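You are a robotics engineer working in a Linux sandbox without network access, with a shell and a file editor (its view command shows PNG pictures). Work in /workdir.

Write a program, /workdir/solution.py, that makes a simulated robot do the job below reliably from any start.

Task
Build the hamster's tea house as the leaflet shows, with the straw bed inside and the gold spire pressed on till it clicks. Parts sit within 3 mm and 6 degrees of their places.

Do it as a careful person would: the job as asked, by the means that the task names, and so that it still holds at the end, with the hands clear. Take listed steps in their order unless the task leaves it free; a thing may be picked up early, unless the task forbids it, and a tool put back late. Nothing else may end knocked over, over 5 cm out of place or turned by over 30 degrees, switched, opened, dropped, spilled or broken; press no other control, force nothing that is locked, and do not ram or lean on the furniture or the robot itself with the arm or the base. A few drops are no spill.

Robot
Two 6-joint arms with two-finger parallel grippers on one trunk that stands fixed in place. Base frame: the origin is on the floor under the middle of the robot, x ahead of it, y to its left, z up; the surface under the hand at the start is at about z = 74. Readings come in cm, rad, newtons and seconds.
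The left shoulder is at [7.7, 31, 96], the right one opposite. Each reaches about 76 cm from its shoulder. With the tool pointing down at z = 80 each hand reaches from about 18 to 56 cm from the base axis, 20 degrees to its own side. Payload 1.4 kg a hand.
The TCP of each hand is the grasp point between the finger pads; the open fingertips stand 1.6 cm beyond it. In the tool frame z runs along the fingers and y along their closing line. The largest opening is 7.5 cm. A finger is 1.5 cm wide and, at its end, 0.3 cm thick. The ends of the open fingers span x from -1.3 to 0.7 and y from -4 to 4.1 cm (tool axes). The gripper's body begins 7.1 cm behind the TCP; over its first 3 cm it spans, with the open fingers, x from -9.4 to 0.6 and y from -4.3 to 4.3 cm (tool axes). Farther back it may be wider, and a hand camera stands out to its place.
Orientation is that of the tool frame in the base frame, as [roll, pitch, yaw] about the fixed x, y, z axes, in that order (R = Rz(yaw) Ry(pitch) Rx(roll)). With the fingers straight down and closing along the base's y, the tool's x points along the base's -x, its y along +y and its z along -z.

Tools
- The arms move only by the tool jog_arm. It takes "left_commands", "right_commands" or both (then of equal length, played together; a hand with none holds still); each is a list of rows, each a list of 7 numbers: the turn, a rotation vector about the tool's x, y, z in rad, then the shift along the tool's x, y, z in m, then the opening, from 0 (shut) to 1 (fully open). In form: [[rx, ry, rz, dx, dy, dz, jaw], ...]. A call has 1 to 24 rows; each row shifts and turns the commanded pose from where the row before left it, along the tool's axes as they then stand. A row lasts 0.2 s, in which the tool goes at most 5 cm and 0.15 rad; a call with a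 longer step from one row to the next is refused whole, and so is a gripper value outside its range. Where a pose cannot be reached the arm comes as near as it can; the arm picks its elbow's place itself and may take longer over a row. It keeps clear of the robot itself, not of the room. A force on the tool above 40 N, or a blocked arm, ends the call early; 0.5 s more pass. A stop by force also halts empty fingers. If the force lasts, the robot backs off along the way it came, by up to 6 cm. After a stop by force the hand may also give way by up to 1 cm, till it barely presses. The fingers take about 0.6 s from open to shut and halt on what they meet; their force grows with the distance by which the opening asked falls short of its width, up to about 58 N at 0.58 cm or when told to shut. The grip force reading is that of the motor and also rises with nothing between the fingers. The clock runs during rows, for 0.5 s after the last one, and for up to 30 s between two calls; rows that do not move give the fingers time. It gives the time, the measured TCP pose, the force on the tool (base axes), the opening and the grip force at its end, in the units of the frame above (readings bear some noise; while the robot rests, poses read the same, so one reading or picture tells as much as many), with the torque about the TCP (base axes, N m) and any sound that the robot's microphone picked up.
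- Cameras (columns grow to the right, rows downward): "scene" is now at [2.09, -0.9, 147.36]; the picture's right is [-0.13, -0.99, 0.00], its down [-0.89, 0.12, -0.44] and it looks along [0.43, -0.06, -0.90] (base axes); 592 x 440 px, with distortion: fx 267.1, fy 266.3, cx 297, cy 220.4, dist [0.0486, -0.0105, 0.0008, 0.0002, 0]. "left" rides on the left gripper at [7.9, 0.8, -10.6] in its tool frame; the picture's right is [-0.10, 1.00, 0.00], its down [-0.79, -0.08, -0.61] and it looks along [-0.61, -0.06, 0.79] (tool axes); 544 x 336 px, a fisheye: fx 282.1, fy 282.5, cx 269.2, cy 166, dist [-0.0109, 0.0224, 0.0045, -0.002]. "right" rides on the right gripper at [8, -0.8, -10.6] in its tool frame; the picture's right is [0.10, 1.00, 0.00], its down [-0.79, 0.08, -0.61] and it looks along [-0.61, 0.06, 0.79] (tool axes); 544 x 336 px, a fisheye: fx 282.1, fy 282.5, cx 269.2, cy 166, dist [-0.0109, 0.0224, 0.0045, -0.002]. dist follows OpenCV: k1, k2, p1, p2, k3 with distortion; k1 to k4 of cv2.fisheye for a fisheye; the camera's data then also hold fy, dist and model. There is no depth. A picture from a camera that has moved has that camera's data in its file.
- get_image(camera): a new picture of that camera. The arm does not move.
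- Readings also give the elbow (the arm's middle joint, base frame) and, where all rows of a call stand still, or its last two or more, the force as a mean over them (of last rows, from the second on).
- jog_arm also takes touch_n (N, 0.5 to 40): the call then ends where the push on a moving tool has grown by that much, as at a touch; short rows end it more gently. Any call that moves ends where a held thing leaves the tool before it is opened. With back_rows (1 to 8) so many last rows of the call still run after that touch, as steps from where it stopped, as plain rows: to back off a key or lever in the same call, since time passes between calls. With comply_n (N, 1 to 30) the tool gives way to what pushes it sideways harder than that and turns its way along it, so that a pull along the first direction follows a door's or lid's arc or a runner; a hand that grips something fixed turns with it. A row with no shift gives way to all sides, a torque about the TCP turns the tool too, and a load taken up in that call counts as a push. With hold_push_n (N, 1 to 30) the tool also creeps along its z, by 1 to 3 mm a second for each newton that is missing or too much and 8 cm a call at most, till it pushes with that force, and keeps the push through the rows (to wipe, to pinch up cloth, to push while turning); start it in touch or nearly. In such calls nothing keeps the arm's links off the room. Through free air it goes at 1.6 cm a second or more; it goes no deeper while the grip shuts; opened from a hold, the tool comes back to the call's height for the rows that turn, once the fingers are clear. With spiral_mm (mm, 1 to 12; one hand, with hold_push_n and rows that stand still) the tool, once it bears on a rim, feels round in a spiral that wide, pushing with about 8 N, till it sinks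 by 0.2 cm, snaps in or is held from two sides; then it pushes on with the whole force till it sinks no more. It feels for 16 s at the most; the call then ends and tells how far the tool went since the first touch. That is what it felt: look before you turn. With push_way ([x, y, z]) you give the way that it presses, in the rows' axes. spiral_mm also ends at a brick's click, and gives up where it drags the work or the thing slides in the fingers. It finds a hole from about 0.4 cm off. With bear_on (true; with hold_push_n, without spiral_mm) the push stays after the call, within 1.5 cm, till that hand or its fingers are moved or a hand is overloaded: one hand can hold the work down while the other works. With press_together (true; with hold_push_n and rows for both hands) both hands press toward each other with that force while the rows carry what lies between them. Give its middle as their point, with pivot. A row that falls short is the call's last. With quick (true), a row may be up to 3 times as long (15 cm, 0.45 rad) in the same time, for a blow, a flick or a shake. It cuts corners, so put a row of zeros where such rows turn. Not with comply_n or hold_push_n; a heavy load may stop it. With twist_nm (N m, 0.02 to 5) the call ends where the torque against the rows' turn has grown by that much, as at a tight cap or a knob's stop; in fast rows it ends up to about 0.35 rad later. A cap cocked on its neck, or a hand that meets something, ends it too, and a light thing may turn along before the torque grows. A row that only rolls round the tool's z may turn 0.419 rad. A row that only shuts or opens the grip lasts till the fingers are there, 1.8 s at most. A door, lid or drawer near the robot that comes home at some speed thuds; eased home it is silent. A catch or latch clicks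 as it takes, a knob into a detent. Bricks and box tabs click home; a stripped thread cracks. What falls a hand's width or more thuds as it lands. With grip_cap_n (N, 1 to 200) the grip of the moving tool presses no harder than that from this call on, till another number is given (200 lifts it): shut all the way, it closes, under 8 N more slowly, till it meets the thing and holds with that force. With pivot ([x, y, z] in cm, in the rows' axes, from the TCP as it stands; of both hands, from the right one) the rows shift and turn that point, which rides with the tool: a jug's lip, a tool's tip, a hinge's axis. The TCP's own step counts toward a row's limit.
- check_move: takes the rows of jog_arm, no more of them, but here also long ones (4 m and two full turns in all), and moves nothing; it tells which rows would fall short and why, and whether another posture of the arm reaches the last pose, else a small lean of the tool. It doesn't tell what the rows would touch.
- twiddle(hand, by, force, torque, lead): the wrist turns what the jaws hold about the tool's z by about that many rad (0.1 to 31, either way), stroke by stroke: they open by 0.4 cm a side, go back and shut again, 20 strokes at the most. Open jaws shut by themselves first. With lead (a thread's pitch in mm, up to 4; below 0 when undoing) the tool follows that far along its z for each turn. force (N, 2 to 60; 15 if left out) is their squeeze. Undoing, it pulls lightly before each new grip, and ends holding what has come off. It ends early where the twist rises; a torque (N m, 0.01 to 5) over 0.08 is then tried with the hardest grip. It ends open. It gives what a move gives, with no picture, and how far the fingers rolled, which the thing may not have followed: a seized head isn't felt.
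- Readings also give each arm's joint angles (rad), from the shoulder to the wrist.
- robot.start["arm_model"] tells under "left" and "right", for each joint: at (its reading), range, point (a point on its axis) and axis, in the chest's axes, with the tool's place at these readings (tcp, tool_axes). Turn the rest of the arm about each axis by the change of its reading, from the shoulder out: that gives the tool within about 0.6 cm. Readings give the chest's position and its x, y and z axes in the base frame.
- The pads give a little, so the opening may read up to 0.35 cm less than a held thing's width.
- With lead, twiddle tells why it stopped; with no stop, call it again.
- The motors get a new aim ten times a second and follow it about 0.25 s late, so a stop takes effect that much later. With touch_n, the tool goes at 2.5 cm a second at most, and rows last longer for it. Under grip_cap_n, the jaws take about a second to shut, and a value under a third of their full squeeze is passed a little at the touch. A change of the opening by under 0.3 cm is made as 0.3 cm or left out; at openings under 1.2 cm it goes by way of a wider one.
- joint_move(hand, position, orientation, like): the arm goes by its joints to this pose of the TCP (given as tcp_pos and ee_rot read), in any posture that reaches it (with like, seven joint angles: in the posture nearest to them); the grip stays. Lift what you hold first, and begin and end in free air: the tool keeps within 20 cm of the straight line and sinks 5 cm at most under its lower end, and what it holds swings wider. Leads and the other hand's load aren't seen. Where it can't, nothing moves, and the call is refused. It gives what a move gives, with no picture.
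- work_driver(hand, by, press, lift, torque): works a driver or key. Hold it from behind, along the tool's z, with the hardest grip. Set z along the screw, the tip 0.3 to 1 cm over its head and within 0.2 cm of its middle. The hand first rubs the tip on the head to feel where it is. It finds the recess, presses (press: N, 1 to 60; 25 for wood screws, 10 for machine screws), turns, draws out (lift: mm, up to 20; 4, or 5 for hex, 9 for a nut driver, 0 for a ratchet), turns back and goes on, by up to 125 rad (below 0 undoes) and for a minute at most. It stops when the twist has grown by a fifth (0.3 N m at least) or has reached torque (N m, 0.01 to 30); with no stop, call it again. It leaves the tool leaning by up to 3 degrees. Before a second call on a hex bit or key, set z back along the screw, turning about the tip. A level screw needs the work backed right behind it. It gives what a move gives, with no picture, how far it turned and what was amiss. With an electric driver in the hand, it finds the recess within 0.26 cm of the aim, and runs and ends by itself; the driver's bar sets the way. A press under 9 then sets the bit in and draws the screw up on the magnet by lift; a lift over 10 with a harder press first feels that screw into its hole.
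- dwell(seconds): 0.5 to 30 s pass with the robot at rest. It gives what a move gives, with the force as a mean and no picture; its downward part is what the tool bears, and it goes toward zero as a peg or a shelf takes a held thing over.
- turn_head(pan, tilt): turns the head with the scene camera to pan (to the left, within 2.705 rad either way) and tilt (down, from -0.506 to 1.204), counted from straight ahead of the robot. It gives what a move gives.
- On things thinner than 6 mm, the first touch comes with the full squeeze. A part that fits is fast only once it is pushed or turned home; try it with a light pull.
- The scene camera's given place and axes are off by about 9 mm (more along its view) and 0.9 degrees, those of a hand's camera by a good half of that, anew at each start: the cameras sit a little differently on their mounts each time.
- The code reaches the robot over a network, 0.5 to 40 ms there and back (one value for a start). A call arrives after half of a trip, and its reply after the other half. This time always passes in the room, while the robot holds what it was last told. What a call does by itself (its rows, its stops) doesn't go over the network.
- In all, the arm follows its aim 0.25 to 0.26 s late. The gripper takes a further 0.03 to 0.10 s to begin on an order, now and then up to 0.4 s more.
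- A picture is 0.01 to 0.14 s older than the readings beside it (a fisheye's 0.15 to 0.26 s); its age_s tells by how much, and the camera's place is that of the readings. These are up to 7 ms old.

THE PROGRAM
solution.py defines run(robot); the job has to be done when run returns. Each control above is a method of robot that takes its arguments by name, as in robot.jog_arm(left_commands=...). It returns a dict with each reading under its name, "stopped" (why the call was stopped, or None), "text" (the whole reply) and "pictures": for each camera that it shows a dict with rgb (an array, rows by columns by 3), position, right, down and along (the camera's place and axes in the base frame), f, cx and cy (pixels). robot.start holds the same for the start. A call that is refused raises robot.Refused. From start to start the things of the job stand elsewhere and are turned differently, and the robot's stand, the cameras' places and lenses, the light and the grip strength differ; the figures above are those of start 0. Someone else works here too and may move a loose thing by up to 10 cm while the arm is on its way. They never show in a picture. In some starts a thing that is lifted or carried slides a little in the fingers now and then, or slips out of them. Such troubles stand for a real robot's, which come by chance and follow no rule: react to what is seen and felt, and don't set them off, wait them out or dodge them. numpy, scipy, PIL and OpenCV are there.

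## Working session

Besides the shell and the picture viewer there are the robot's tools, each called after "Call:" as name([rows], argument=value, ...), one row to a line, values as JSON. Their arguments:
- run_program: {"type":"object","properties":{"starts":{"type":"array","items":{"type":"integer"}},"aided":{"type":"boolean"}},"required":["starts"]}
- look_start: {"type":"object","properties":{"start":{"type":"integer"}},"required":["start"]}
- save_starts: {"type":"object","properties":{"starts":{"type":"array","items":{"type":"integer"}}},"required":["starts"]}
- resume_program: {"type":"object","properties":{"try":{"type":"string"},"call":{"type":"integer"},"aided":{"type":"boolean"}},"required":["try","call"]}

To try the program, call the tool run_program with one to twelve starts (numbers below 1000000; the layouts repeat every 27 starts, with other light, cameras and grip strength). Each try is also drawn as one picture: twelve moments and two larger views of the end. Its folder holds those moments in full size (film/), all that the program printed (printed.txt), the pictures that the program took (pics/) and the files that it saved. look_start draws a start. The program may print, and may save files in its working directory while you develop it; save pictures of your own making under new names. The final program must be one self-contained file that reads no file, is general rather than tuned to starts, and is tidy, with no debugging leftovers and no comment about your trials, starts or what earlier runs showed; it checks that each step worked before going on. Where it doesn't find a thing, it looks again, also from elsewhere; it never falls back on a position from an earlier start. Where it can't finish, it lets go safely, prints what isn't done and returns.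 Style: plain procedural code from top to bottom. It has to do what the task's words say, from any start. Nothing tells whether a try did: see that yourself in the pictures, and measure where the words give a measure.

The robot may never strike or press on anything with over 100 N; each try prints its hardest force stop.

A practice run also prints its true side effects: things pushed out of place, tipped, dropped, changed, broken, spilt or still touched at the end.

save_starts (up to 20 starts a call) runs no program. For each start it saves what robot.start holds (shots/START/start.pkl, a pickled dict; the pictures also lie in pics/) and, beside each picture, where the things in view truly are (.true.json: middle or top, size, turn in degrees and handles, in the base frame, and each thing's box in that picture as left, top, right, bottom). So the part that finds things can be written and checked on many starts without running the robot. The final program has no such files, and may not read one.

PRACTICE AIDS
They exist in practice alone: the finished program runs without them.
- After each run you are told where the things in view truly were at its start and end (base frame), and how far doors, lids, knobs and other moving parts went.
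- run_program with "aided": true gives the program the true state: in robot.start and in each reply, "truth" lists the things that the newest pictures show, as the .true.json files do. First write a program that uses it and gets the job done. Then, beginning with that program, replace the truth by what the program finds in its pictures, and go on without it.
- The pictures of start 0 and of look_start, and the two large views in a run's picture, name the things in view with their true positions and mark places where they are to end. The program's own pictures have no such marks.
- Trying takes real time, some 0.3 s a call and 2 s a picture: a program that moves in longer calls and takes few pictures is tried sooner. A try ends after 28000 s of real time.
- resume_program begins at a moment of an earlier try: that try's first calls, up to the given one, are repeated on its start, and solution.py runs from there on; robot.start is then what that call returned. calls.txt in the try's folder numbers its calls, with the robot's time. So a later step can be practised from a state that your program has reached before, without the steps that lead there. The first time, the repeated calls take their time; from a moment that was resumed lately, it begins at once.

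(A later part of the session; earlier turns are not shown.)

```bash
cd /workdir && cat src/p4_arm.py src/p6_see.py
```

```text
# ---------------------------------------------------------------- where the hands truly are

FRICTION = np.array([10, 24, 19, 18, 16, 16]) * 1e-3  # how far a joint trails its command
# An arm's faults: joint offsets, the place of its foot, the tool's turn and shift, and the sag of four joints.
FAULTS = np.r_[[0.04] * 6, [1.5] * 3, [0.01] * 3, [0.3] * 3, [0.015] * 4]
DRIFT = np.r_[[0.003] * 6, [0.04] * 3, [0.002] * 3, [0.03] * 3, [0] * 4]


class Trouble(Exception):
    """A step has not worked."""


def read_pose(reply, name):
    return Rotation.from_euler('xyz', reply[name + '_ee_rot']).as_matrix(), np.array(reply[name + '_tcp_pos'], float)


def camera_pose(picture):
    axes = np.array([picture['right'], picture['down'], picture['along']]).T
    return Rotation.from_matrix(axes).as_matrix(), np.array(picture['position'], float)


def new_arm(start, name, side):
    foot = np.array([6, 30 * side, 96.0])
    R, t = read_pose(start, name)
    q = inverse(R, t - foot)[0]
    tool = node()
    return dict(name=name, side=side, foot=foot, q=q, aim=(R, t - foot), push=np.zeros(6), jaw=1.0, held=None,
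                width=0.0, lag=np.array([FRICTION, FRICTION]), stick=1.3 * np.array([FRICTION, FRICTION]),
                fault=np.zeros(19), doubt=np.diag(FAULTS ** 2), tool=tool, seen_at=q, barred=[],
                eye=node(*chain(undo((R, t)), camera_pose(start['pictures'][name])), parent=tool),
                fingers=[node(model=m, parent=tool) for m in FINGERS],
                body=[node(model=m, parent=tool) for m in KNUCKLES + [PALM]])


def other(arm):
    return S['arms'][arm is S['arms'][0]]


def free_arms():
    return [arm for arm in S['arms'] if arm['held'] is None]


def bending(q, fault):
    _, lean, elbow, wrist, swing, _ = q.T
    fore, pitch, none = np.sin(lean + elbow - CRANK), lean + elbow + wrist, 0 * lean
    levers = [none, np.sin(lean) + 0.7 * fore, fore, np.sin(pitch), np.sin(swing) * np.cos(pitch), none]
    return fault[:6] + np.array(levers).T * [0, *fault[15:], 0]


def tool_pose(arm, q, fault=None):
    """The tool's pose in the board's frame at these joint readings."""
    fault = arm['fault'] if fault is None else fault
    R, t = forward(q + bending(q, fault))
    return R @ rotm(fault[9:12]), arm['foot'] + fault[6:9] + t + R @ fault[12:15]


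def joints_for(arm, pose):
    """The joint readings that put the tool in a pose, and the room (about cm) that is left to the arm's limits."""
    fault = arm['fault']
    R = pose[0] @ rotm(-fault[9:12])
    bent, stretch = inverse(R, pose[1] - R @ fault[12:15] - arm['foot'] - fault[6:9])
    q = bent - bending(bent - bending(bent, fault), fault)
    return q, np.minimum(stretch, 20 * np.minimum(q - Q_LOW, Q_HIGH - q).min(-1))


def difference(goal, pose, point=np.zeros(3)):
    """The shift of a point of the tool, and the turn, that lead from a pose to the goal."""
    return np.r_[goal[1] - pose[1] + (goal[0] - pose[0]) @ point, rotv(goal[0] @ pose[0].T)]


def uncertainty(arm):
    """How the tool's pose depends on the faults, the faults' covariance after the last moves, and the pose's."""
    q, fault = arm['q'], arm['fault']
    pose = tool_pose(arm, q)
    slopes = np.array([difference(tool_pose(arm, q, fault + 1e-4 * axis), pose) for axis in np.eye(19)]).T * 1e4
    doubt = arm['doubt'] + np.diag(DRIFT ** 2) * np.clip(np.abs(q - arm['seen_at']).max() * 5, 0.3, 1.5)
    return slopes, doubt, slopes @ doubt @ slopes.T


def learn(arm):
    """Takes the tool's pose, as just fitted to a picture, into the estimate of the arm's faults (a Kalman step)."""
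    slopes, doubt, expected = uncertainty(arm)
    gain = doubt @ slopes.T @ np.linalg.inv(expected)
    for _ in range(3):
        arm['fault'] = arm['fault'] + gain @ difference(world(arm['tool']), tool_pose(arm, arm['q']))
    arm['doubt'] = doubt - gain @ slopes @ doubt + gain @ arm['tool']['cover'] @ gain.T
    arm['seen_at'] = arm['q']


def take_readings(reply):
    S['reply'] = reply
    for arm in S['arms']:
        R, t = read_pose(reply, arm['name'])
        arm['q'] = inverse(R, t - arm['foot'])[0]
        arm['tool']['R'], arm['tool']['t'] = tool_pose(arm, arm['q'])
        arm['gap'] = reply[arm['name'] + '_finger_gap']
        for piece, side in zip(arm['fingers'] + arm['body'], SIGNS * 2):
            piece['t'] = side * arm['gap'] / 2 * Y


# ---------------------------------------------------------------- moving the arms

def holding(arm):
    return -0.45 < arm['gap'] - arm['width'] < 0.25 and arm['gap'] > 0.12


def anchor(arm):
    """Sets the commanded pose to where the arm is. After that it is known, as rows only ever add to it."""
    R, t = forward(arm['q'])
    try:
        take_readings(S['robot'].joint_move(hand=arm['name'], position=(t + arm['foot']).tolist(),
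                                            orientation=Rotation.from_matrix(R).as_euler('xyz').tolist(),
                                            like=list(S['reply'][arm['name'] + '_joint angles'])))
    except S['robot'].Refused:
        return
    arm['aim'], arm['push'] = (R, t), np.zeros(6)


def command(arm, targets, **options):
    """Sends joint targets, a row or more for each. Tells whether they were all played."""
    rows = []
    R0, t0 = arm['aim']
    for q in targets:
        R, t = forward(np.clip(q, Q_LOW, Q_HIGH))
        count = int(max(np.linalg.norm(rotv(R0.T @ R)) / 0.145, np.linalg.norm(t - t0) / 4.8)) + 1
        for left in range(count, 0, -1):  # the robot takes rows to four decimals
            turn, shift = np.round(rotv(R0.T @ R) / left, 4), np.round((t - t0) @ R0 / left / 100, 4)
            rows.append([*turn.tolist(), *shift.tolist(), float(arm['jaw'])])
            R0, t0 = R0 @ rotm(turn), t0 + R0 @ shift * 100
    for first in range(0, len(rows), 24):
        reply = S['robot'].jog_arm(**{arm['name'] + '_commands': rows[first:first + 24]}, **options)
        take_readings(reply)
        S['heard'] += str(reply.get('heard'))
        if reply['stopped'] or 'out of reach' in reply['text']:
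            log('STOP', arm['name'], reply['stopped'], [l for l in reply['text'].split('\n') if 'reach' in l])  #D
            arm['aim'] = forward(arm['q'])
            anchor(arm)
            break
    else:
        arm['aim'] = R0, t0
    if arm['held'] is not None and not holding(arm):
        raise Trouble('the %s has slipped from the fingers' % arm['held']['kind']['name'])
    return arm['aim'][1] is t0


def lag_for(arm, step):
    return np.sign(step) * np.where(step > 0, arm['lag'][1], arm['lag'][0])


def follow(arm, path):
    """Runs through a path of joint readings, each joint led by as much as it trails."""
    targets, last, lead, run_up = [], arm['q'], np.zeros(6), np.zeros(6)
    for q in path:
        step = q - last
        run_up = np.where(step * run_up > 0, run_up + step, step)
        lead = np.where(np.abs(run_up) > 2e-3, lag_for(arm, step), 0)
        targets.append(q + lead)
        last = q
    if not command(arm, targets + targets[-1:] * 2 + [path[-1]]):
        return False
    for j in np.flatnonzero(np.abs(run_up) > 0.03):
        way = int(run_up[j] > 0)
        trailed = (targets[-1][j] - arm['q'][j]) * np.sign(run_up[j])
        arm['lag'][way, j] += 0.4 * (np.clip(trailed, 0.3 * FRICTION[j], 1.7 * FRICTION[j]) - arm['lag'][way, j])
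    arm['push'] = np.zeros(6)
    log(arm['name'], 'follow', len(path), 'dq', ((arm['q'] - path[-1]) * 1e3).round(), 't', arm['tool']['t'].round(2))  #D
    return True


def rest(arm, rows=2):
    """Takes the strain off the joints, so that they stand still."""
    arm['push'] = np.zeros(6)
    return command(arm, [arm['q']] * rows)


def set_jaws(arm, opening, **options):
    arm['jaw'] = min(opening / 7.5, 1.0)
    arm['push'] = np.zeros(6)
    command(arm, [arm['q']] * (5 if opening else 11), **options)


def joint_slopes(arm, point):
    """How a point of the tool shifts, and how the tool turns, with each joint."""
    pose = tool_pose(arm, arm['q'])
    return np.array([difference(tool_pose(arm, arm['q'] + 1e-4 * axis), pose, point) for axis in np.eye(6)]).T * 1e4


def joint_step(arm, goal, point, slack):
    """The step of as few and as light joints as will bring a point of the tool within slack of the goal.
    Slack is sideways (cm), along the shoulder's arc (cm of height), in lean and in yaw (degrees)."""
    pose, slopes = tool_pose(arm, arm['q']), joint_slopes(arm, point)
    scale = np.diag([slack[0], slack[0], 0, *np.radians([slack[2], slack[2], slack[3]])])
    scale[:, 2] = slopes[:, 1] / slopes[2, 1] * slack[1]
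    slopes, miss = np.linalg.solve(scale, slopes), np.linalg.solve(scale, difference(goal, pose, point))
    step = np.zeros(6)
    if np.abs(miss).max() > 1:
        for joints in ([1], [3, 4], [3, 4, 5], [1, 3, 4, 5], [0, 1, 3, 4, 5], [1, 2, 3, 4, 5], [0, 1, 2, 3, 4, 5]):
            step[:] = 0
            step[joints] = np.linalg.lstsq(slopes[:, joints], miss, rcond=None)[0]
            if np.abs(miss - slopes @ step).max() < 0.75:
                break
        effect = np.abs(slopes * step).max(0)
        step[effect < min(0.4, effect.max())] = 0
    log('    miss', miss.round(1), 'step', (step * 1e3).round(), 'push', (arm['push'] * 1e3).round())  #D
    return step


def nudge(arm, step, hardest):
    """Commands a small step. A joint that friction has held back gets pushed a little harder each time."""
    way = np.sign(step)
    push = np.where(way == np.sign(arm['push']), np.abs(arm['push']) + 2e-3, 0.8 * np.abs(lag_for(arm, step)))
    arm['push'] = way * np.minimum(push, hardest * FRICTION)
    if not command(arm, [arm['q'] + step + arm['push']] * 2):
        raise Trouble('the arm was stopped')


def tap(arm, step):
    """Moves joints by a small step with a short pulse, which ends before a joint that breaks free can run on."""
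    before, way = arm['q'], np.sign(step)
    step = np.abs(step) * 0.014 / max(np.abs(step).max(), 0.014)
    sides = (way > 0).astype(int), np.arange(6)
    arm['push'] = np.zeros(6)
    if not command(arm, [before + way * (arm['stick'][sides] + step / 0.5), before]):
        raise Trouble('the arm was stopped')
    short = np.clip(step - way * (arm['q'] - before), -0.006, 0.006) * np.abs(way)
    arm['stick'][sides] = np.clip(arm['stick'][sides] + 0.8 * short, 0.5 * FRICTION, 3 * FRICTION)


def trim(arm, goal, point, slack, tries=12):
    """Brings a point of the tool to rest within slack of the goal, in free air."""
    arm['stick'][1, 1] = min(arm['stick'][1, 1], 1.8 * FRICTION[1])  # too hard a tap downward would strike what is below
    for _ in range(tries):
        step = joint_step(arm, goal, point, slack)
        if not step.any():
            return True
        if np.abs(step).max() < 0.03:
            tap(arm, step)
        elif not follow(arm, [arm['q'] + step * share for share in (0.4, 0.8, 1)]):
            raise Trouble('the arm was stopped')
    return False


# ---------------------------------------------------------------- looking

MAT_COLOUR = np.array([82, 105, 85.0])


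def make_view(picture, camera, parent):
    """A picture on a camera's node, scaled so that the lit mat has its usual colour."""
    rgb = picture['rgb'].astype(np.float32)
    soft = cv2.GaussianBlur(rgb, (0, 0), 1.5)[::2, ::2].reshape(-1, 3)
    warm, blue = np.log((soft[:, [0, 2]] + 8) / (soft[:, [1]] + 8)).T
    mat = soft[(warm < -0.1) & (np.abs(blue + 0.2) < 0.25) & (soft[:, 1] > 28)]
    if len(mat) > 600:
        S['gain'][camera] = MAT_COLOUR / np.median(mat[mat[:, 1] >= np.median(mat[:, 1])], axis=0)
    rgb *= S['gain'].get(camera, 1)
    lens, maps = {key: picture.get(key) for key in ('f', 'fy', 'cx', 'cy', 'dist', 'model')}, colour_maps(rgb)
    if S['parts']['spire'][0]['parent'] is not None:  # the spire mirrors the fingers that hold it
        maps[GOLD] = np.maximum(maps[GOLD], maps[HAND])
    return dict(node(parent=parent), lens=lens, rgb=rgb, maps=maps)


def take_view(camera, parent):
    return make_view(S['robot'].get_image(camera=camera)['pictures'][camera], camera, parent)


def sights():
    """All that can be seen or can hide something."""
    return S['things'] + S['room'][:1] + [piece for arm in S['arms'] for piece in arm['fingers'] + arm['body']]


def landmarks():
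    return [thing for thing in S['things'] if thing['fixed']]


def share_met(lines, things, wanted):
    """The share of these things' outlines that lay on edges of the pictures."""
    if lines is None:
        return 0.0
    numbers = [k for k, thing in enumerate(things) if any(thing is w for w in wanted)]
    mine = np.isin(lines['number'], numbers) & lines['clear']
    return lines['met'][mine].sum() / (mine.sum() + 3)


def calibrate(arm, views):
    """Finds how the camera sits on its hand, from the fingers' outlines. Tells how well they fit."""
    eye, pieces = arm['eye'], arm['fingers'] + arm['body']
    R, t, best = eye['R'], eye['t'], (-1, None)
    for offset in [(0, 0, 0)] + [(x, y, z) for x, y in ((0, 0), (0, 0.6), (0, -0.6), (0.6, 0), (-0.6, 0)) for z in (0.9, -0.9)]:
        eye['R'], eye['t'] = R, t + R @ offset
        loosen(eye, leeway(0.45, 0.6), eye['t'])
        lines = fit([(view, pieces, arm['fingers']) for view in views], [eye], 24)
        share = share_met(lines, pieces, pieces)
        log('mount', arm['name'], offset, share, eye['t'] - t, rotv(eye['R'] @ R.T) * 57)  #D
        if share > best[0]:
            best = share, dict(eye)
        if share > 0.78:
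            break
    eye.update(best[1])
    snap(views, lines, 'mount')  #D
    return best[0]


def fit_widening(mover, views, wanted, spread, pivot, reach, spacing, widths=(1, 1.6, 2.5, 4), keen=False):
    """Moves a thing, or a camera's carrier, till the wanted things fit the pictures, searching wider while they fit poorly."""
    things, start, best = sights(), (mover['R'], mover['t']), (-1, None)
    for wider in widths:
        mover['R'], mover['t'] = start
        loosen(mover, wider * spread, pivot)
        share = share_met(fit([(view, things, wanted) for view in views], [mover], min(int(wider * reach), 70), spacing), things, wanted)
        log('    widen', len(wanted), wider, reach, share, mover['step'])  #D
        if share > best[0] + (0.04 if keen else 0.07):
            best = share, dict(mover)
        if share > (0.97 if keen else 0.6):
            break
    mover.update(best[1])
    return best[0]


def find_board(picture):
    """The board's pose in the robot's frame, from a picture of the scene camera, whose node is put in place too."""
    camera = S['scene']
    camera['R'], camera['t'] = read = camera_pose(picture)
    view = make_view(picture, 'scene', camera)
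    flat = np.stack(np.meshgrid(np.arange(0, 100, 0.5), np.arange(-90, 90, 0.5), [MAT_HEIGHT]), -1)[:, :, 0]
    most = 0
    for yaw in np.radians(np.arange(-20, 21, 2)):
        pixels = project(view, flat @ rz(yaw).T)
        green = lookup(view['maps'][GREEN], pixels) * inside(view, pixels)
        green = cv2.GaussianBlur(cv2.blur(green, (int(4 * MAT[0]), int(4 * MAT[1]))), (0, 0), 2)
        if green.max() > most:
            most, board = green.max(), (rz(yaw), rz(yaw) @ flat.reshape(-1, 3)[green.argmax()])
    if most < 0.2:
        return None
    camera['R'], camera['t'] = chain(undo(board), read)
    share = fit_widening(camera, [view], landmarks(), leeway(1.2, 1.2), np.zeros(3), 8, 5)
    log('board', most, share, show(board))  #D
    R, t = chain(read, undo(world(camera)))
    sight = t - read[1]
    return (rz(rotv(R)[2]), t + sight * (MAT_HEIGHT - t[2]) / sight[2]) if share > 0.35 else None


def scene_view():
    view = take_view('scene', S['scene'])
    fit([(view, sights(), landmarks())], [loosen(S['scene'], leeway(0.1, 0.1), np.zeros(3))], 4)
    return view


def find_leaflet(view):
    """Notes the space to keep out of behind the mat: the leaflet's if that shows, else all where it might stand."""
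    leaflet = node(t=(19.5, 0, TABLE_TOP), model=LEAFLET)
    things = sights() + [leaflet]
    lines = fit([(view, things, [leaflet])], [loosen(leaflet, leeway((3, 5, 0.01), (0.1, 0.1, 8)), leaflet['t'])], 40, 3)
    log('leaflet', share_met(lines, things, [leaflet]), show(world(leaflet)))  #D
    if share_met(lines, things, [leaflet]) > 0.35:
        S['room'].append(node(*world(leaflet), leaflet_space(22.5)))
        S['backdrop'].append(leaflet)
    else:
        S['room'].append(node(t=(15.5, 0, TABLE_TOP), model=leaflet_space(36)))


def hand_view(arm):
    """A picture from a hand at rest, with the hand fitted to the landmarks."""
    view = take_view(arm['name'], arm['eye'])
    spread = np.linalg.cholesky(uncertainty(arm)[2])
    blur = view['lens']['f'] * (np.linalg.norm(spread[:3]) / 25 + np.linalg.norm(spread[3:]))
    view['share'] = fit_widening(arm['tool'], [view], landmarks(), spread, arm['tool']['t'], np.clip(1.5 * blur, 8, 50), 5)
    return view


def look(arms, part=None, spread=None, pivot=None, reach=12):
    """Finds where these hands truly are, and fits a part within its spread. Gives the views and how well the part fits."""
    rest(arms[0], 3)
    views, things, share = [hand_view(arm) for arm in arms], sights(), 0.0
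    free, wanted = [arm['tool'] for arm in arms], [mark for mark in landmarks() if mark is not part]
    if part is not None:
        keen = part['parent'] is not None and part['kind']['colour'] == WOOD  # a wall that has slid along still fits in part
        for _ in range(1 + keen):
            fit_widening(part, views, [part], spread, pivot, reach, 3, (1, 2.5), keen)
        free, wanted = free + [part], wanted + [part]
    lines = fit([(view, things, wanted) for view in views], free, 4, 3.5)
    snap(views, lines)  #D
    if part is not None:
        share = share_met(lines, things, [part])
    log('look', [(a['name'], round(v['share'], 2), difference(world(a['tool']), tool_pose(a, a['q'])) * [1, 1, 1, 57, 57, 57]) for a, v in zip(arms, views)])  #D
    if part is not None: log('  part', part['kind']['name'], share, part['prior'][3] @ part['step'] * [1, 1, 1, 57, 57, 57], show(world(part)))  #D
    for arm, view in zip(arms, views):
        if view['share'] > 0.3:
            learn(arm)
    return views, share


# ---------------------------------------------------------------- finding loose parts

def middle_of(part):
    R, t = world(part)
    return t + R @ part['kind']['middle']


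def ground(centre, radius, things):
    """A function that gives the height of the surface under points near the centre."""
    steps = np.arange(-radius, radius + 0.2, 0.2)
    eye = np.r_[centre[:2], 600]
    rays = np.stack(np.meshgrid(steps, steps, [-600], indexing='ij'), -1).reshape(-1, 3)
    rays /= np.linalg.norm(rays, axis=1)[:, None]
    heights = np.maximum(600 + cast(things, eye, rays)[0] * rays[:, 2], TABLE_TOP).reshape(len(steps), -1)
    return lambda points: heights[tuple(np.clip(np.round((points[:, :2] - centre[:2] + radius) / 0.2), 0, len(steps) - 1).astype(int).T)]


def stray_colour(view, sort, things):
    """A map of the pixels in the part's own colour that no known thing accounts for."""
    own = view['maps'][sort['colour']]
    pixels = np.stack(np.meshgrid(np.arange(0, own.shape[1], 2), np.arange(0, own.shape[0], 2)), -1)
    colour = cast(things + S['backdrop'], world(view)[1], rays_of(view, pixels.reshape(-1, 2)))[1].reshape(pixels.shape[:2])
    alike = [sort['colour'], HAND, WHITE] + [STRAW] * (sort is SPIRE) + [ANY] * (sort['colour'] == WOOD)
    known = cv2.dilate(np.isin(colour, alike).astype(np.uint8), np.ones((3, 3), np.uint8))
    return own * (1 - cv2.resize(known, own.shape[::-1], interpolation=cv2.INTER_NEAREST))


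def likely_places(view, sort, stray, count):
    """Places on the table where the stray colour gathers in a patch of the part's size."""
    flat = np.stack(np.meshgrid(np.arange(-21, 24, 0.25), np.arange(-56, 52, 0.25), [0.5 * sort['middle'][2]]), -1)[:, :, 0]
    pixels = project(view, flat)
    plan = lookup(stray, pixels) * inside(view, pixels, 0)
    size = sort['radius'] / 0.25
    patch = cv2.GaussianBlur(plan, (0, 0), 0.4 * size) - 0.7 * cv2.GaussianBlur(plan, (0, 0), size)
    places = []
    while len(places) < count and patch.max() > 0.04:
        places.append(flat.reshape(-1, 3)[patch.argmax()])
        patch[np.linalg.norm(flat - places[-1], axis=2) < 1.2 * sort['radius']] = 0
    return places


def patch_of(view, sort, stray, place, things):
    """A grid of pixels round a place, with their rays, their colours and how far known things let them see."""
    eye = world(view)[1]
    half = 1.5 * sort['radius'] * view['lens']['f'] / np.linalg.norm(place - eye)
    pixels = project(view, place) + np.stack(np.meshgrid(*[np.linspace(-half, half, 30)] * 2), -1)
    rays, seen = rays_of(view, pixels.reshape(-1, 2)), inside(view, pixels, 0).ravel()
    return dict(eye=eye, rays=rays[seen], far=cast(things, eye, rays[seen])[0], stray=lookup(stray, pixels).ravel()[seen],
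                maps=np.array([lookup(one, pixels).ravel()[seen] for one in view['maps']]))


def overlap(patch, part):
    """How well the part's colours cover those of a patch (0 to 1), and the shift that would centre them."""
    far, colour, _, _ = cast([part], patch['eye'], patch['rays'])
    shown = far < patch['far'] + 0.3
    tinted = np.flatnonzero(shown & (colour != ANY))
    own = shown & (colour == part['kind']['colour'])
    if not own.any() or patch['stray'].sum() < 1:
        return 0.0, np.zeros(3)
    rays = np.array([patch['stray'] @ patch['rays'], patch['rays'][own].sum(0)])
    ends = rays * (middle_of(part) - patch['eye'])[2] / rays[:, 2:]
    return patch['maps'][colour[tinted], tinted].sum() / (len(tinted) + patch['stray'][~own].sum()), ends[0] - ends[1]


def lay(part, R, middle, under, downhill):
    """Lays a part, turned so, on the surface under its middle; over a step it leans till it lies lowest."""
    sort, lowest = part['kind'], np.inf
    for lean in np.arange(0, 0.75 if downhill.any() else 0.01, 0.07):
        leaned = rotm(np.cross(Z, downhill) * lean) @ R
        points = (sort['sole'] - sort['middle']) @ leaned.T + middle
        rise = (under(points) - points[:, 2]).max()
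        if rise < lowest - 0.03:
            lowest, part['R'], part['t'] = rise, leaned, middle - leaned @ sort['middle'] + rise * Z


def resting_spread(part, shift, turn):
    """A part that lies level can only slide and swivel; one that leans over a step is less sure."""
    up = Z @ world(part)[0]
    level = min(abs(degrees_between(up, Z) - degrees_between(Z @ face, Z)) for face, _ in part['kind']['rests']) < 2.5
    return leeway((shift, shift, 0.04 if level else 0.2), (0.7, 0.7, turn) if level else (4, 4, turn))


def guesses(patch, part, place, things):
    """The best matching ways for the part to rest near a place. A spire may lie close beside a step as well as over it."""
    sort, best = part['kind'], []
    under = ground(place, 2 * sort['radius'] + 1, things)
    ring = lathe((0.8 * sort['radius'], 0))
    heights = under(place + ring)
    surfaces = [(under, -unit(heights @ ring) * (np.linalg.norm(heights @ ring) > sort['radius']))]
    if sort is SPIRE and np.ptp(heights) > 0.5:
        surfaces += [(lambda points, z=z: z, np.zeros(3)) for z in (TABLE_TOP, 0) if np.abs(heights - z).min() < 0.1]
    for surface, downhill in surfaces:
        for face, turns in sort['rests']:
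            found = []
            for yaw in np.arange(0, 2 * np.pi / turns - 0.01, np.pi / 12):
                middle = place
                for _ in range(3):
                    lay(part, rz(yaw) @ face, middle, surface, downhill)
                    match, shift = overlap(patch, part)
                    found.append((match, part['R'], part['t']))
                    middle = middle + shift * min(1, 0.5 * sort['radius'] / (np.linalg.norm(shift) + 1e-6))
                found[-3:] = [max(found[-3:], key=lambda guess: guess[0])]
            best += sorted(found, key=lambda guess: -guess[0])[:max(4 // len(sort['rests']), 2)]
    return sorted(best, key=lambda guess: -guess[0])


def find_in(view, part, earlier):
    """Looks for a part all over a picture and leaves it at the best match, or as it was if that is nearly as good.
    Its outline has to fit the earlier views too, if a little to the side. Tells how good the match is (0 to 1)."""
    sort, things = part['kind'], [thing for thing in sights() if thing is not part]
    solid = [thing for thing in S['things'] if thing is not part and thing['parent'] is None]
    stray, before = stray_colour(view, sort, things), dict(part)
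    best, earlier = (0.0, part['R'], part['t']), [loosen(one, leeway(0.5, 0.1), one['t']) for one in earlier]
    for place in likely_places(view, sort, stray, 3):
        patch = patch_of(view, sort, stray, place, things)
        tries = [(overlap(patch, before)[0], *world(before))] + guesses(patch, part, place, solid)
        for number, (first, part['R'], part['t']) in enumerate(tries):
            if first > 0.2 and first > 0.6 * best[0]:
                loosen(part, resting_spread(part, 0.5, 8), middle_of(part))
                for one in earlier:
                    set_step(one, np.zeros(6))
                reach = int(np.clip(view['lens']['f'] / np.linalg.norm(place - patch['eye']), 6, 16))
                lines = fit([(one, things + [part], [part]) for one in (view, *earlier)], [part, *earlier], reach, 2.5)
                merit = (overlap(patch, part)[0] + share_met(lines, things + [part], [part])) / 2
                merit += 0.05 * (number == 0 and not earlier)
                log('    guess', sort['name'], place, first, merit, show(world(part)))  #D
                if merit > best[0]:
                    best = merit, part['R'], part['t']
    merit, part['R'], part['t'] = best
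    if sort is STOREY:  # its ends look alike: the top is where it was before, or else where toppling off the mat takes it
        outward = unit(part['t'] - np.clip(part['t'], (4 - MAT[0], 4 - MAT[1], -9), (MAT[0] - 4, MAT[1] - 4, 9)))
        if part['R'][:, 2] @ (before['R'][:, 2] + 0.5 * outward) < 0:
            part['R'], part['t'] = chain(world(part), (DOWN, 2 * sort['middle']))
    log('find', sort['name'], merit, show(world(part)))  #D
    return merit
```

```bash
cd /workdir && cat src/p5_plan.py
```

```text
# ---------------------------------------------------------------- keeping clear

def balls(arm, q):
    """Middles and radii of balls that cover the arm and its camera; the last four cover the hand."""
    shoulder, elbow, pitch_joint, yaw_joint, t, wrist, R = links(q + bending(q, arm['fault']))
    middles = [*np.linspace(shoulder, elbow, 4), *np.linspace(elbow, pitch_joint, 5)[1:], yaw_joint,
               yaw_joint + 6.5 * wrist[:, 0], t + R @ (arm['eye']['t'] + [0.7, 0, -0.9]), t + R @ [3.5, 0, -12.3],
               *(t + np.array([[-4.4, 0, -12], [-4, 0, -6.5], [-1.5, 0, -3], [0, 0, 0]]) @ R.T)]
    radii = [4.5] * 8 + [4, 4, 2, 1.5, 4, 7, 5, 4]
    return np.array(middles) + arm['foot'] + arm['fault'][6:9], np.array(radii)


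def hand_points(arm, q, opening):
    """Balls on the hand (of no size) and round the arm: middles, radii and the berth that each should be given."""
    finger = FINGER_SKIN + opening / 2 * Y
    points = np.vstack([finger, finger * [1, -1, 1], PALM_SKIN])
    R, t = tool_pose(arm, q)
    middles, radii = (values[4:-4] for values in balls(arm, q))
    return (np.vstack([points @ R.T + t, middles]), np.r_[np.zeros(len(points)), radii],
            np.r_[np.clip(0.22 - 0.07 * points[:, 2], 0, 0.7), np.full(len(radii), 0.7)])


def clearance(points, radii, things):
    """How far each ball stays from the things, up to 3 cm."""
    gaps = np.full(len(points), 3.0)
    for thing in things:
        (R, t), model = world(thing), thing['model']
        local = R.T @ points.T - (t @ R)[:, None]
        near = np.maximum(model['lo'].min(0)[:, None] - local, local - model['hi'].max(0)[:, None]).max(0) < radii + gaps
        if near.any():
            gaps[near] = np.minimum(gaps[near], outside(model, local.T[near]) - radii[near])
    return gaps


def arms_apart(arm, q, other_q=None):
    (a, ra), (b, rb) = balls(arm, q), balls(other(arm), other(arm)['q'] if other_q is None else other_q)
    return (cdist(a, b) - ra[:, None] - rb).min()


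def obstacles(*but):
    return [thing for thing in S['things'] + S['room'] if not any(thing is b for b in but)]


def trunk(arm, q):
    """The robot's own body where the arm believes it to be, at these joint readings."""
    R, t = forward(q)
    return node(*chain(tool_pose(arm, q), undo((R, t + arm['foot']))), TRUNK)


def room_at(arm, q, opening, things):
    """The clearance of the hand, and of what it holds, from these things."""
    points, radii, berth = hand_points(arm, q, opening)
    radii = radii + berth
    if arm['held'] is not None:
        R, t = chain(tool_pose(arm, q), (arm['held']['R'], arm['held']['t']))
        load = arm['held']['kind']['skin'] @ R.T + t
        points, radii = np.vstack([points, load]), np.r_[radii, np.zeros(len(load))]
    return min(clearance(points, radii, things).min(), 2 + clearance(points, radii, [trunk(arm, q)]).min() * 2)


def paced(path, speed):
    """Spreads rows over a path of joint readings, `speed` cm to a row and slower at both ends."""
    path = np.array(path)
    poses = [forward(q) for q in path]
    lengths = [max(np.linalg.norm(b[1] - a[1]), 30 * np.linalg.norm(rotv(b[0] @ a[0].T)), 1e-6) for a, b in zip(poses, poses[1:])]
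    along = np.r_[0, np.cumsum(lengths)]
    marks = [along[-1]]
    while marks[-1] > 0:
        marks.append(marks[-1] - min(speed, 0.5 * len(marks), 0.7 + 0.6 * marks[-1]))
    return [np.array([np.interp(mark, along, column) for column in path.T]) for mark in marks[-2::-1]]


def straight(arm, start, end):
    """Joint readings along the straight line between two poses of the tool."""
    turn = rotv(end[0] @ start[0].T)
    count = int(np.linalg.norm(end[1] - start[1])) + 2
    return [joints_for(arm, (rotm(turn * k) @ start[0], start[1] + (end[1] - start[1]) * k))[0] for k in np.linspace(0, 1, count)]


def glide(arm, goal, speed):
    if joints_for(arm, goal)[1] < 0:
        raise Trouble('the %s arm is too short' % arm['name'])
    if not follow(arm, paced(straight(arm, world(arm['tool']), goal), speed)):
        raise Trouble('the arm was stopped')


def raised(arm, pose, height):
    """Joint readings from a pose up to a height. Where the arm is too short for that, the tool leans outward."""
    path, lean = [], 0.0
    out = unit((pose[1] - arm['foot'] - arm['fault'][6:9]) * [1, 1, 0])
    for z in np.linspace(pose[1][2], max(height, pose[1][2]), int(max(height - pose[1][2], 0) / 1.5) + 2):
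        while True:
            q, spare = joints_for(arm, (rotm(np.cross(out, Z) * lean) @ pose[0], np.r_[pose[1][:2], z]))
            if spare > 0.6 or lean > 0.7 or not path:
                break
            lean += 0.04
        path.append(np.clip(q, Q_LOW + 0.03, Q_HIGH - 0.03))
    return path


def rise(arm, height, speed):
    pose = world(arm['tool'])
    if not follow(arm, paced(raised(arm, pose, pose[1][2] + height), speed)):
        raise Trouble('the arm was stopped')


def route(arm, goal):
    """A path to the goal: up, across at the least height that clears everything well, and down. None if there is none."""
    start, things = world(arm['tool']), obstacles(arm['held'])
    near = np.linalg.norm(goal[1][:2] - start[1][:2]) < 4 and degrees_between(goal[0][:, 0], start[0][:, 0]) < 20
    things += [] if near else [node(model=LOW_AIR)]
    best, lowest = (-9, None), min(start[1][2], goal[1][2])
    for height in np.arange(lowest, 38, 2.0):
        up, down = raised(arm, start, height), raised(arm, goal, height)[::-1]
        across = list(np.linspace(up[-1], down[0], int(np.abs(down[0] - up[-1]).max() / 0.05) + 2))
        room = 2.0
        for q in across[::-1]:
            room = min(room, room_at(arm, q, max(arm['gap'], 7.5 * arm['jaw']), things))
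            if room <= best[0]:
                break
        if room > best[0]:
            best = room, up + across + down
        if room >= 2:
            break
    return best[1] if best[0] > 0.7 else None


LOW_AIR = shape([(box(-22, 22, -55, 50, -2, 3.5), ANY)])  # loose parts may lie anywhere in here


def parked(arm):
    return DOWN, arm['foot'] + arm['fault'][6:9] + [20, 15 * arm['side'], 3]


def crosses(arm, path):
    """Whether a path comes too near to the other arm."""
    return min(arms_apart(arm, q) for q in path) < min(4, arms_apart(arm, arm['q']) - 0.5)


def travel(arm, goal):
    """Takes the tool to a pose in free air; the other arm makes way if it has to."""
    for _ in range(3):
        path = route(arm, goal)
        if path is None:
            park(arm)
            path = route(arm, goal)
        if path is not None and other(arm)['held'] is None and crosses(arm, path):
            park(other(arm))
        if path is None:
            raise Trouble('there is no free way for the %s hand' % arm['name'])
        if follow(arm, paced(path, 3.5)):
            return anchor(arm)
    arm['barred'].append(goal[1])
    raise Trouble('the %s arm was stopped on its way' % arm['name'])


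def park(arm):
    if np.linalg.norm(arm['tool']['t'] - parked(arm)[1]) > 3:
        path = route(arm, parked(arm))
        if path is None or not follow(arm, paced(path, 3.5)):
            raise Trouble('the %s arm cannot withdraw' % arm['name'])


# ---------------------------------------------------------------- choosing grips and viewpoints

HOVER = 2.0  # how high a part is held over the mouth of its seat while the cameras look
FOLDED = 2.28  # with the elbow bent farther than this, the hand may meet its own arm


def strain(arm, poses, height):
    """How awkward it is for the arm to work at these poses of the tool and at a height over them."""
    q, spare = joints_for(arm, poses)
    spare = np.minimum(spare, joints_for(arm, lifted(poses, height))[1] + 0.35)
    lean = np.degrees(np.arccos(np.clip(-poses[0][..., 2, 2], -1, 1)))
    cost = (np.maximum(lean - 15, 0) / 25) ** 2 + np.maximum(3 - spare, 0) ** 2 / 3 + np.maximum(poses[0][..., 2, 0], -0.2)
    cost += q ** 2 @ [0, 0, 0, 0, 0.1, 0.05] + 20 * np.maximum(q[..., 2] - FOLDED, 0)
    return np.where((spare > 0.9) & (lean < 78), cost, np.inf)


def finger_room(arm, pose, part, width, around):
    """How cramped it is for the hand to come straight down on a part and shut, and the opening that is best for that."""
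    path = [joints_for(arm, lifted(pose, height))[0] for height in (0, 1.5, 3, 5)]
    best = np.inf, None
    for slack in (2.2, 1.2, 0.8) + (0.45,) * (part['model'] is SPIRE['model']):
        room, opening = 2.5, min(width + slack, 7.5)
        for q, gap in [(path[0], width + 0.4)] + [(q, opening) for q in path]:
            points, radii, berth = hand_points(arm, q, gap)
            room = min(room, (clearance(points, radii, around) / berth).min(), 3 * room_at(arm, q, gap, []) - 5)
            if room < 0.45 or clearance(points, radii, [part]).min() < 0.1:
                if gap < opening:
                    return best
                break
        else:
            best = min(best, (0.7 * (2.2 - slack) + 2.5 - room + 6 * max(1 - room, 0), opening))
            if room > 2:
                break
    return best


def scraping(arm, sort, poses, body):
    """A quick test of many holds: no end of cost where the camera or the palm would meet the mat, the table or the robot."""
    corners = np.array([arm['eye']['t'] + [0.7, 0, -0.9], (-9.3, -2.6, -4.5), (-9.3, 2.6, -4.5)]) - (FINGER_END - sort['bites'][-1]) * Z
    points, radii = poses[1][:, None] + corners @ poses[0].transpose(0, 2, 1), np.array([2.3, 0.23, 0.23])
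    floor = TABLE_TOP * ((np.abs(points[..., :2]) - MAT).max(2) > radii)
    free = (points[..., 2] - floor > radii).all(1) & (outside(TRUNK, (points[:, 0] - body['t']) @ body['R']) > 2)
    return np.where(free, 0, np.inf)


def grip_options(part, seats):
    """Each way (cost, arm, number of the hold, seat) to hold the part such that an arm reaches it and one of the seats."""
    sort, options = part['kind'], []
    turns, points, _, dislikes = sort['holds']
    poses = chain(world(part), (turns, points))
    for arm in part.get('arms', free_arms()):
        body = trunk(arm, arm['q'])
        first = strain(arm, poses, 4) + scraping(arm, sort, poses, body) + dislikes
        for failed, R in part['failures']:
            first += 2 * (failed is arm) * ((poses[0] * R).sum((1, 2)) > 2.8)
        numbers = np.flatnonzero(first < np.inf)
        for seat in seats if len(numbers) else ():
            poses_there = chain(seat, (turns[numbers], points[numbers]))
            costs = first[numbers] + strain(arm, poses_there, seat[2] + HOVER) + scraping(arm, sort, poses_there, body) + 0.8 * seat[3]
            if sort is SPIRE and seat[2]:
                costs[poses_there[0][:, 2, 2] > -0.76] = np.inf  # too oblique for pressing
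            options += [(costs[k], arm, numbers[k], seat) for k in np.flatnonzero(costs < np.inf)]
    return sorted(options, key=lambda option: option[0])


def least_cost(part, seats):
    return min((option[0] for option in grip_options(part, seats)), default=np.inf)


def plan_grip(part, seats, worst, known):
    """The best grip with room for the fingers at both ends: `hold` is the tool's pose in the part's frame.
    The room that has been worked out for holds of the part as it lies is kept in `known`."""
    sort, best, around = part['kind'], None, obstacles(part, part.get('for'))
    for cost, arm, number, seat in grip_options(part, seats)[:1500]:
        if cost >= worst:
            break
        R, point, width, _ = (column[number] for column in sort['holds'])
        for bite in sort['bites']:
            hold, key = (R, point - (FINGER_END - bite) * R[:, 2]), (arm['name'], number, bite)
            if key not in known:
                known[key] = finger_room(arm, chain(world(part), hold), part, width, around)
            total = cost + known[key][0] + 1.5 * (1 - bite / sort['bites'][0])
            if total < worst:
                total += 0.6 * finger_room(arm, chain(seat, hold), node(*seat[:2], sort['model']), width, around)[0]
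            if total < worst:
                worst = total
                best = dict(arm=arm, hold=hold, point=point, width=width, opening=known[key][1], seat=seat, cost=total)
    return best


def seats_at(sort, pose, depth, drop=0.0):
    """A seat is a pose to let the part go in, how deep it has gone in by then, and how far it has yet to slide down.
    These are all that look alike."""
    return [(pose[0] @ rz(2 * np.pi * k / sort['turns']), pose[1] + drop * Z, depth - drop, drop) for k in range(sort['turns'])]


def any_grip(part, worst=np.inf):
    """The best grip on a part as it lies, wherever it is to go."""
    return plan_grip(part, seats_at(part['kind'], world(part), 0)[:1], worst, {})


def pointing_down(closing):
    return np.array([np.cross(closing, -Z), closing, -Z]).T


def bearings(part):
    """How the fingertips can bear on a part to draw it clear: their place, their opening, the tool's turns and the way to go.
    They go astride a spire that lies too near an edge, and behind a bed that leans over the mat's."""
    R, t = world(part)
    found = []
    if part['kind'] is SPIRE and R[2, 2] < 0.5:
        body, across = SPIRE['skin'] @ R.T + t, unit(np.cross(R[:, 2], Z))
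        ways = [way for way in (across, -across) if t[2] < 0 or (np.abs(t + 4 * way)[:2] < MAT).all()] or [across]
        way = max(ways, key=lambda way: clearance(body + way + 2 * Z, 2 + 0 * body[:, 0], obstacles(part)).sum())
        turns = [rotm(lean * across) @ pointing_down(side * across) for side in SIGNS for lean in (0, -0.2, 0.2)]
        for opening in (1.1, 0.7):
            height = body[:, 2].min() + 0.65 + np.sqrt(0.75 ** 2 - (opening / 2) ** 2)
            found.append((np.r_[(t + 0.65 * R[:, 2])[:2], height], opening, turns, way))
    if part['kind'] is BED and R[2, 2] < 0.98:
        uphill = unit(R[:, 2] * [-1, -1, 0])
        turns = [ry(lean) @ pointing_down(rz(k * np.pi / 12)[0]) for k in range(24) for lean in np.arange(0, 0.6, 0.05)]
        sides = [2.2 * s * R[:, 0] for s in SIGNS] + [2.8 * s * R[:, 1] for s in SIGNS]
        for aside, side in [(aside, side) for aside in (-0.5, 0, 0.6) for side in sides]:  # pushed low down, it turns uphill
            inward = unit(side * [-1, -1, 0])
            for run_up in (1.7, 2.0) if inward @ uphill > 0.45 else ():
                tips = t + 0.3 * R[:, 2] + side - run_up * inward + aside * unit(uphill - (inward @ uphill) * inward)
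                found.append((tips, 0.4, turns, inward * (run_up - 0.8 + 1.4 / (inward @ uphill)) + (0.3 - tips[2]) * Z))
    return found


def drawn(pose, way):
    """The tool's pose when its fingertips have gone this way, by a swing under the palm."""
    R = rotm(np.cross(way, Z) / 10) @ pose[0]
    return R, pose[1] + way + FINGER_END * (pose[0] - R)[:, 2]


def plan_draw(part):
    """The easiest of the bearings that leaves the hand room all the way, or None."""
    def fits(arm, path, things):
        least = 0.5 if part['kind'] is BED else 2 if opening > 1 else 0.1
        return all((clearance(points, radii, things) / berth).min() > least and room_at(arm, q, opening, []) > 2
                   for q in path for points, radii, berth in [hand_points(arm, q, opening)])

    for tips, opening, turns, way in bearings(part):
        options = [(strain(arm, (R, tips), 4) + 100 * (1 + R[2, 2]), arm, (R, tips - FINGER_END * R[:, 2]))
                   for arm in free_arms() for R in turns]
        for cost, arm, pose in sorted((option for option in options if option[0] < np.inf), key=lambda option: option[0]):
            if (fits(arm, straight(arm, pose, lifted(pose, 4)), obstacles() if part['kind'] is BED else obstacles(part))
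                    and fits(arm, straight(arm, pose, drawn(pose, way)), obstacles(part))):
                return dict(arm=arm, hold=chain(undo(world(part)), pose), opening=opening, way=way, cost=cost, seat=world(part))
    return None


def on_mat(sort, R, spot):
    """The pose of a part that is turned so and touches the mat, with its middle over a spot."""
    t = spot - R @ sort['middle']
    return R, t - (sort['model']['points'] @ R[2] + t[2]).min() * Z


def remoteness(spot):
    """How far a spot lies from the handiest places on the mat, in front and to both sides of the house."""
    return abs(abs(spot[1]) - 14) + 0.5 * abs(spot[0] + 6)


def stations(part):
    """Where a part can be set down to be gripped anew: the pose that it then has, and the seats that lead to it."""
    sort, found = part['kind'], []
    others = [thing for thing in S['things'] if thing is not part and thing['parent'] is None]
    for R, t in sort['holders']:
        if clearance(sort['skin'] + t, 0 * sort['skin'][:, 0], others[2:]).min() > 0.3:
            found.append(((R, t), seats_at(sort, (R, t), 1.0)))
    if found and world(part)[0][2, 2] > 0.9:
        return found
    under, disc = ground(np.zeros(3), 42, others), lathe(*[(r, 0) for r in np.linspace(0.3, sort['radius'] + 0.7, 8)], n=32)
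    spots = [np.array([x, y, 0.0]) for x in np.arange(-12, 13, 4) for y in np.arange(-36, 37, 4)]
    spots = [spot for spot in spots if np.abs(under(np.clip(spot + disc, -42, 42))).max() < 0.1]
    for number, spot in enumerate(sorted(spots, key=remoteness)):
        for face, turns in sort['rests'][:1 if sort['holders'] else 2]:
            for yaw in np.arange(0, 2 * np.pi / turns - 0.01, np.pi / 4) if face is UPRIGHT or number < 8 or number % 4 == 0 else ():
                pose = on_mat(sort, rz(yaw) @ face, spot)
                seats = seats_at(sort, pose, 0)
                for tilt in [s * tilt for s in SIGNS for tilt in sort['rocks']] if face is UPRIGHT else ():
                    seats += [(*on_mat(sort, seat[0] @ rotm(tilt), spot), 0, 0) for seat in seats[:sort['turns']]]
                found.append((pose, seats))
    return found


def plan_move(part, seats, stops, places):
    """The first grip of the easiest way to one of the seats, with so many stops at most to grip the part anew.
    The stations are kept in `places`, each with the least that it can cost to go on from there with no stop."""
    known = {}
    best = plan_grip(part, seats, np.inf, known) if stops == 0 else plan_move(part, seats, stops - 1, places)
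    if stops == 0 or (not any_grip(part) if best is None else best['cost'] < 6 or stops > 1):
        return best
    for pose, leading in [] if places else stations(part):
        there = dict(part, R=pose[0], t=pose[1], failures=[], **{'for': part})
        if np.abs(difference(pose, world(part))).max() > 0.3:
            places.append((there, leading, least_cost(there, seats)))
    ways = [(least_cost(part, leading) + (stops > 1 or onward) + 0.1 * remoteness(there['t']), there, leading)
            for there, leading, onward in places if (onward == np.inf) == (stops > 1)]
    for least, there, leading in sorted(ways, key=lambda way: way[0])[:40]:
        worst = np.inf if best is None else best['cost'] - 3
        first = plan_grip(part, leading, worst, known) if least < worst else None
        second = first and plan_move(there, seats, stops - 1, places)
        if second and first['cost'] + second['cost'] + 0.1 * remoteness(there['t']) < worst:
            best = dict(first, cost=first['cost'] + second['cost'] + 0.1 * remoteness(there['t']) + 3)
            if stops > 1:
                break
    return best


def looking_at(arm, point, distance, heading, slope):
    """The tool's pose in which its camera sees a point, just clear of the fingertips, from this direction."""
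    sight = unit(arm['eye']['R'] @ [0, -0.27, 1])
    R = rz(heading) @ ry(slope - np.arctan2(sight[2], -sight[0])) @ DOWN
    return R, point - R @ (arm['eye']['t'] + distance * sight)


def viewpoint(arm, points, things, distances, slopes, across=None, other_q=None):
    """A pose from which the hand's camera sees the points well, if need be from across another line of sight."""
    middle, here, options = points.mean(0), world(arm['tool']), []
    for heading in np.radians(np.arange(-135, 136, 15)):
        for slope in np.radians(slopes):
            for distance in distances:
                pose = looking_at(arm, middle, distance, heading, slope)
                q, spare = joints_for(arm, pose)
                if spare > 1.5 and q[2] < FOLDED and (other_q is None or min(arms_apart(arm, q, o) for o in other_q) > 6):
                    cost = 0.02 * distance + 0.05 * q[5] ** 2 + 0.003 * np.linalg.norm(pose[1] - here[1])
                    cost += 0.3 * abs(slope - np.radians(slopes[0]))
                    cost += sum(np.linalg.norm(pose[1] - barred) < 8 for barred in arm['barred'])
                    cost += 0 if across is None else np.cos(heading - np.arctan2(across[1], across[0])) ** 2
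                    options.append((cost, pose, q))
    best, least = None, np.inf
    for cost, pose, q in sorted(options, key=lambda option: option[0]):
        if cost >= least:
            break
        eye = pose[1] + pose[0] @ arm['eye']['t']
        distance = np.linalg.norm(points - eye, axis=1)
        cost += 1.5 * np.mean(cast(things, eye, (points - eye) / distance[:, None])[0] < distance - 0.5)
        if cost < least and room_at(arm, q, 7.5, obstacles() + [node(model=LOW_AIR)]) > 2.2:
            path = [] if other_q is None else route(arm, pose)
            if other_q is None or path is not None and not crosses(arm, path):
                best, least = pose, cost
    return best
```

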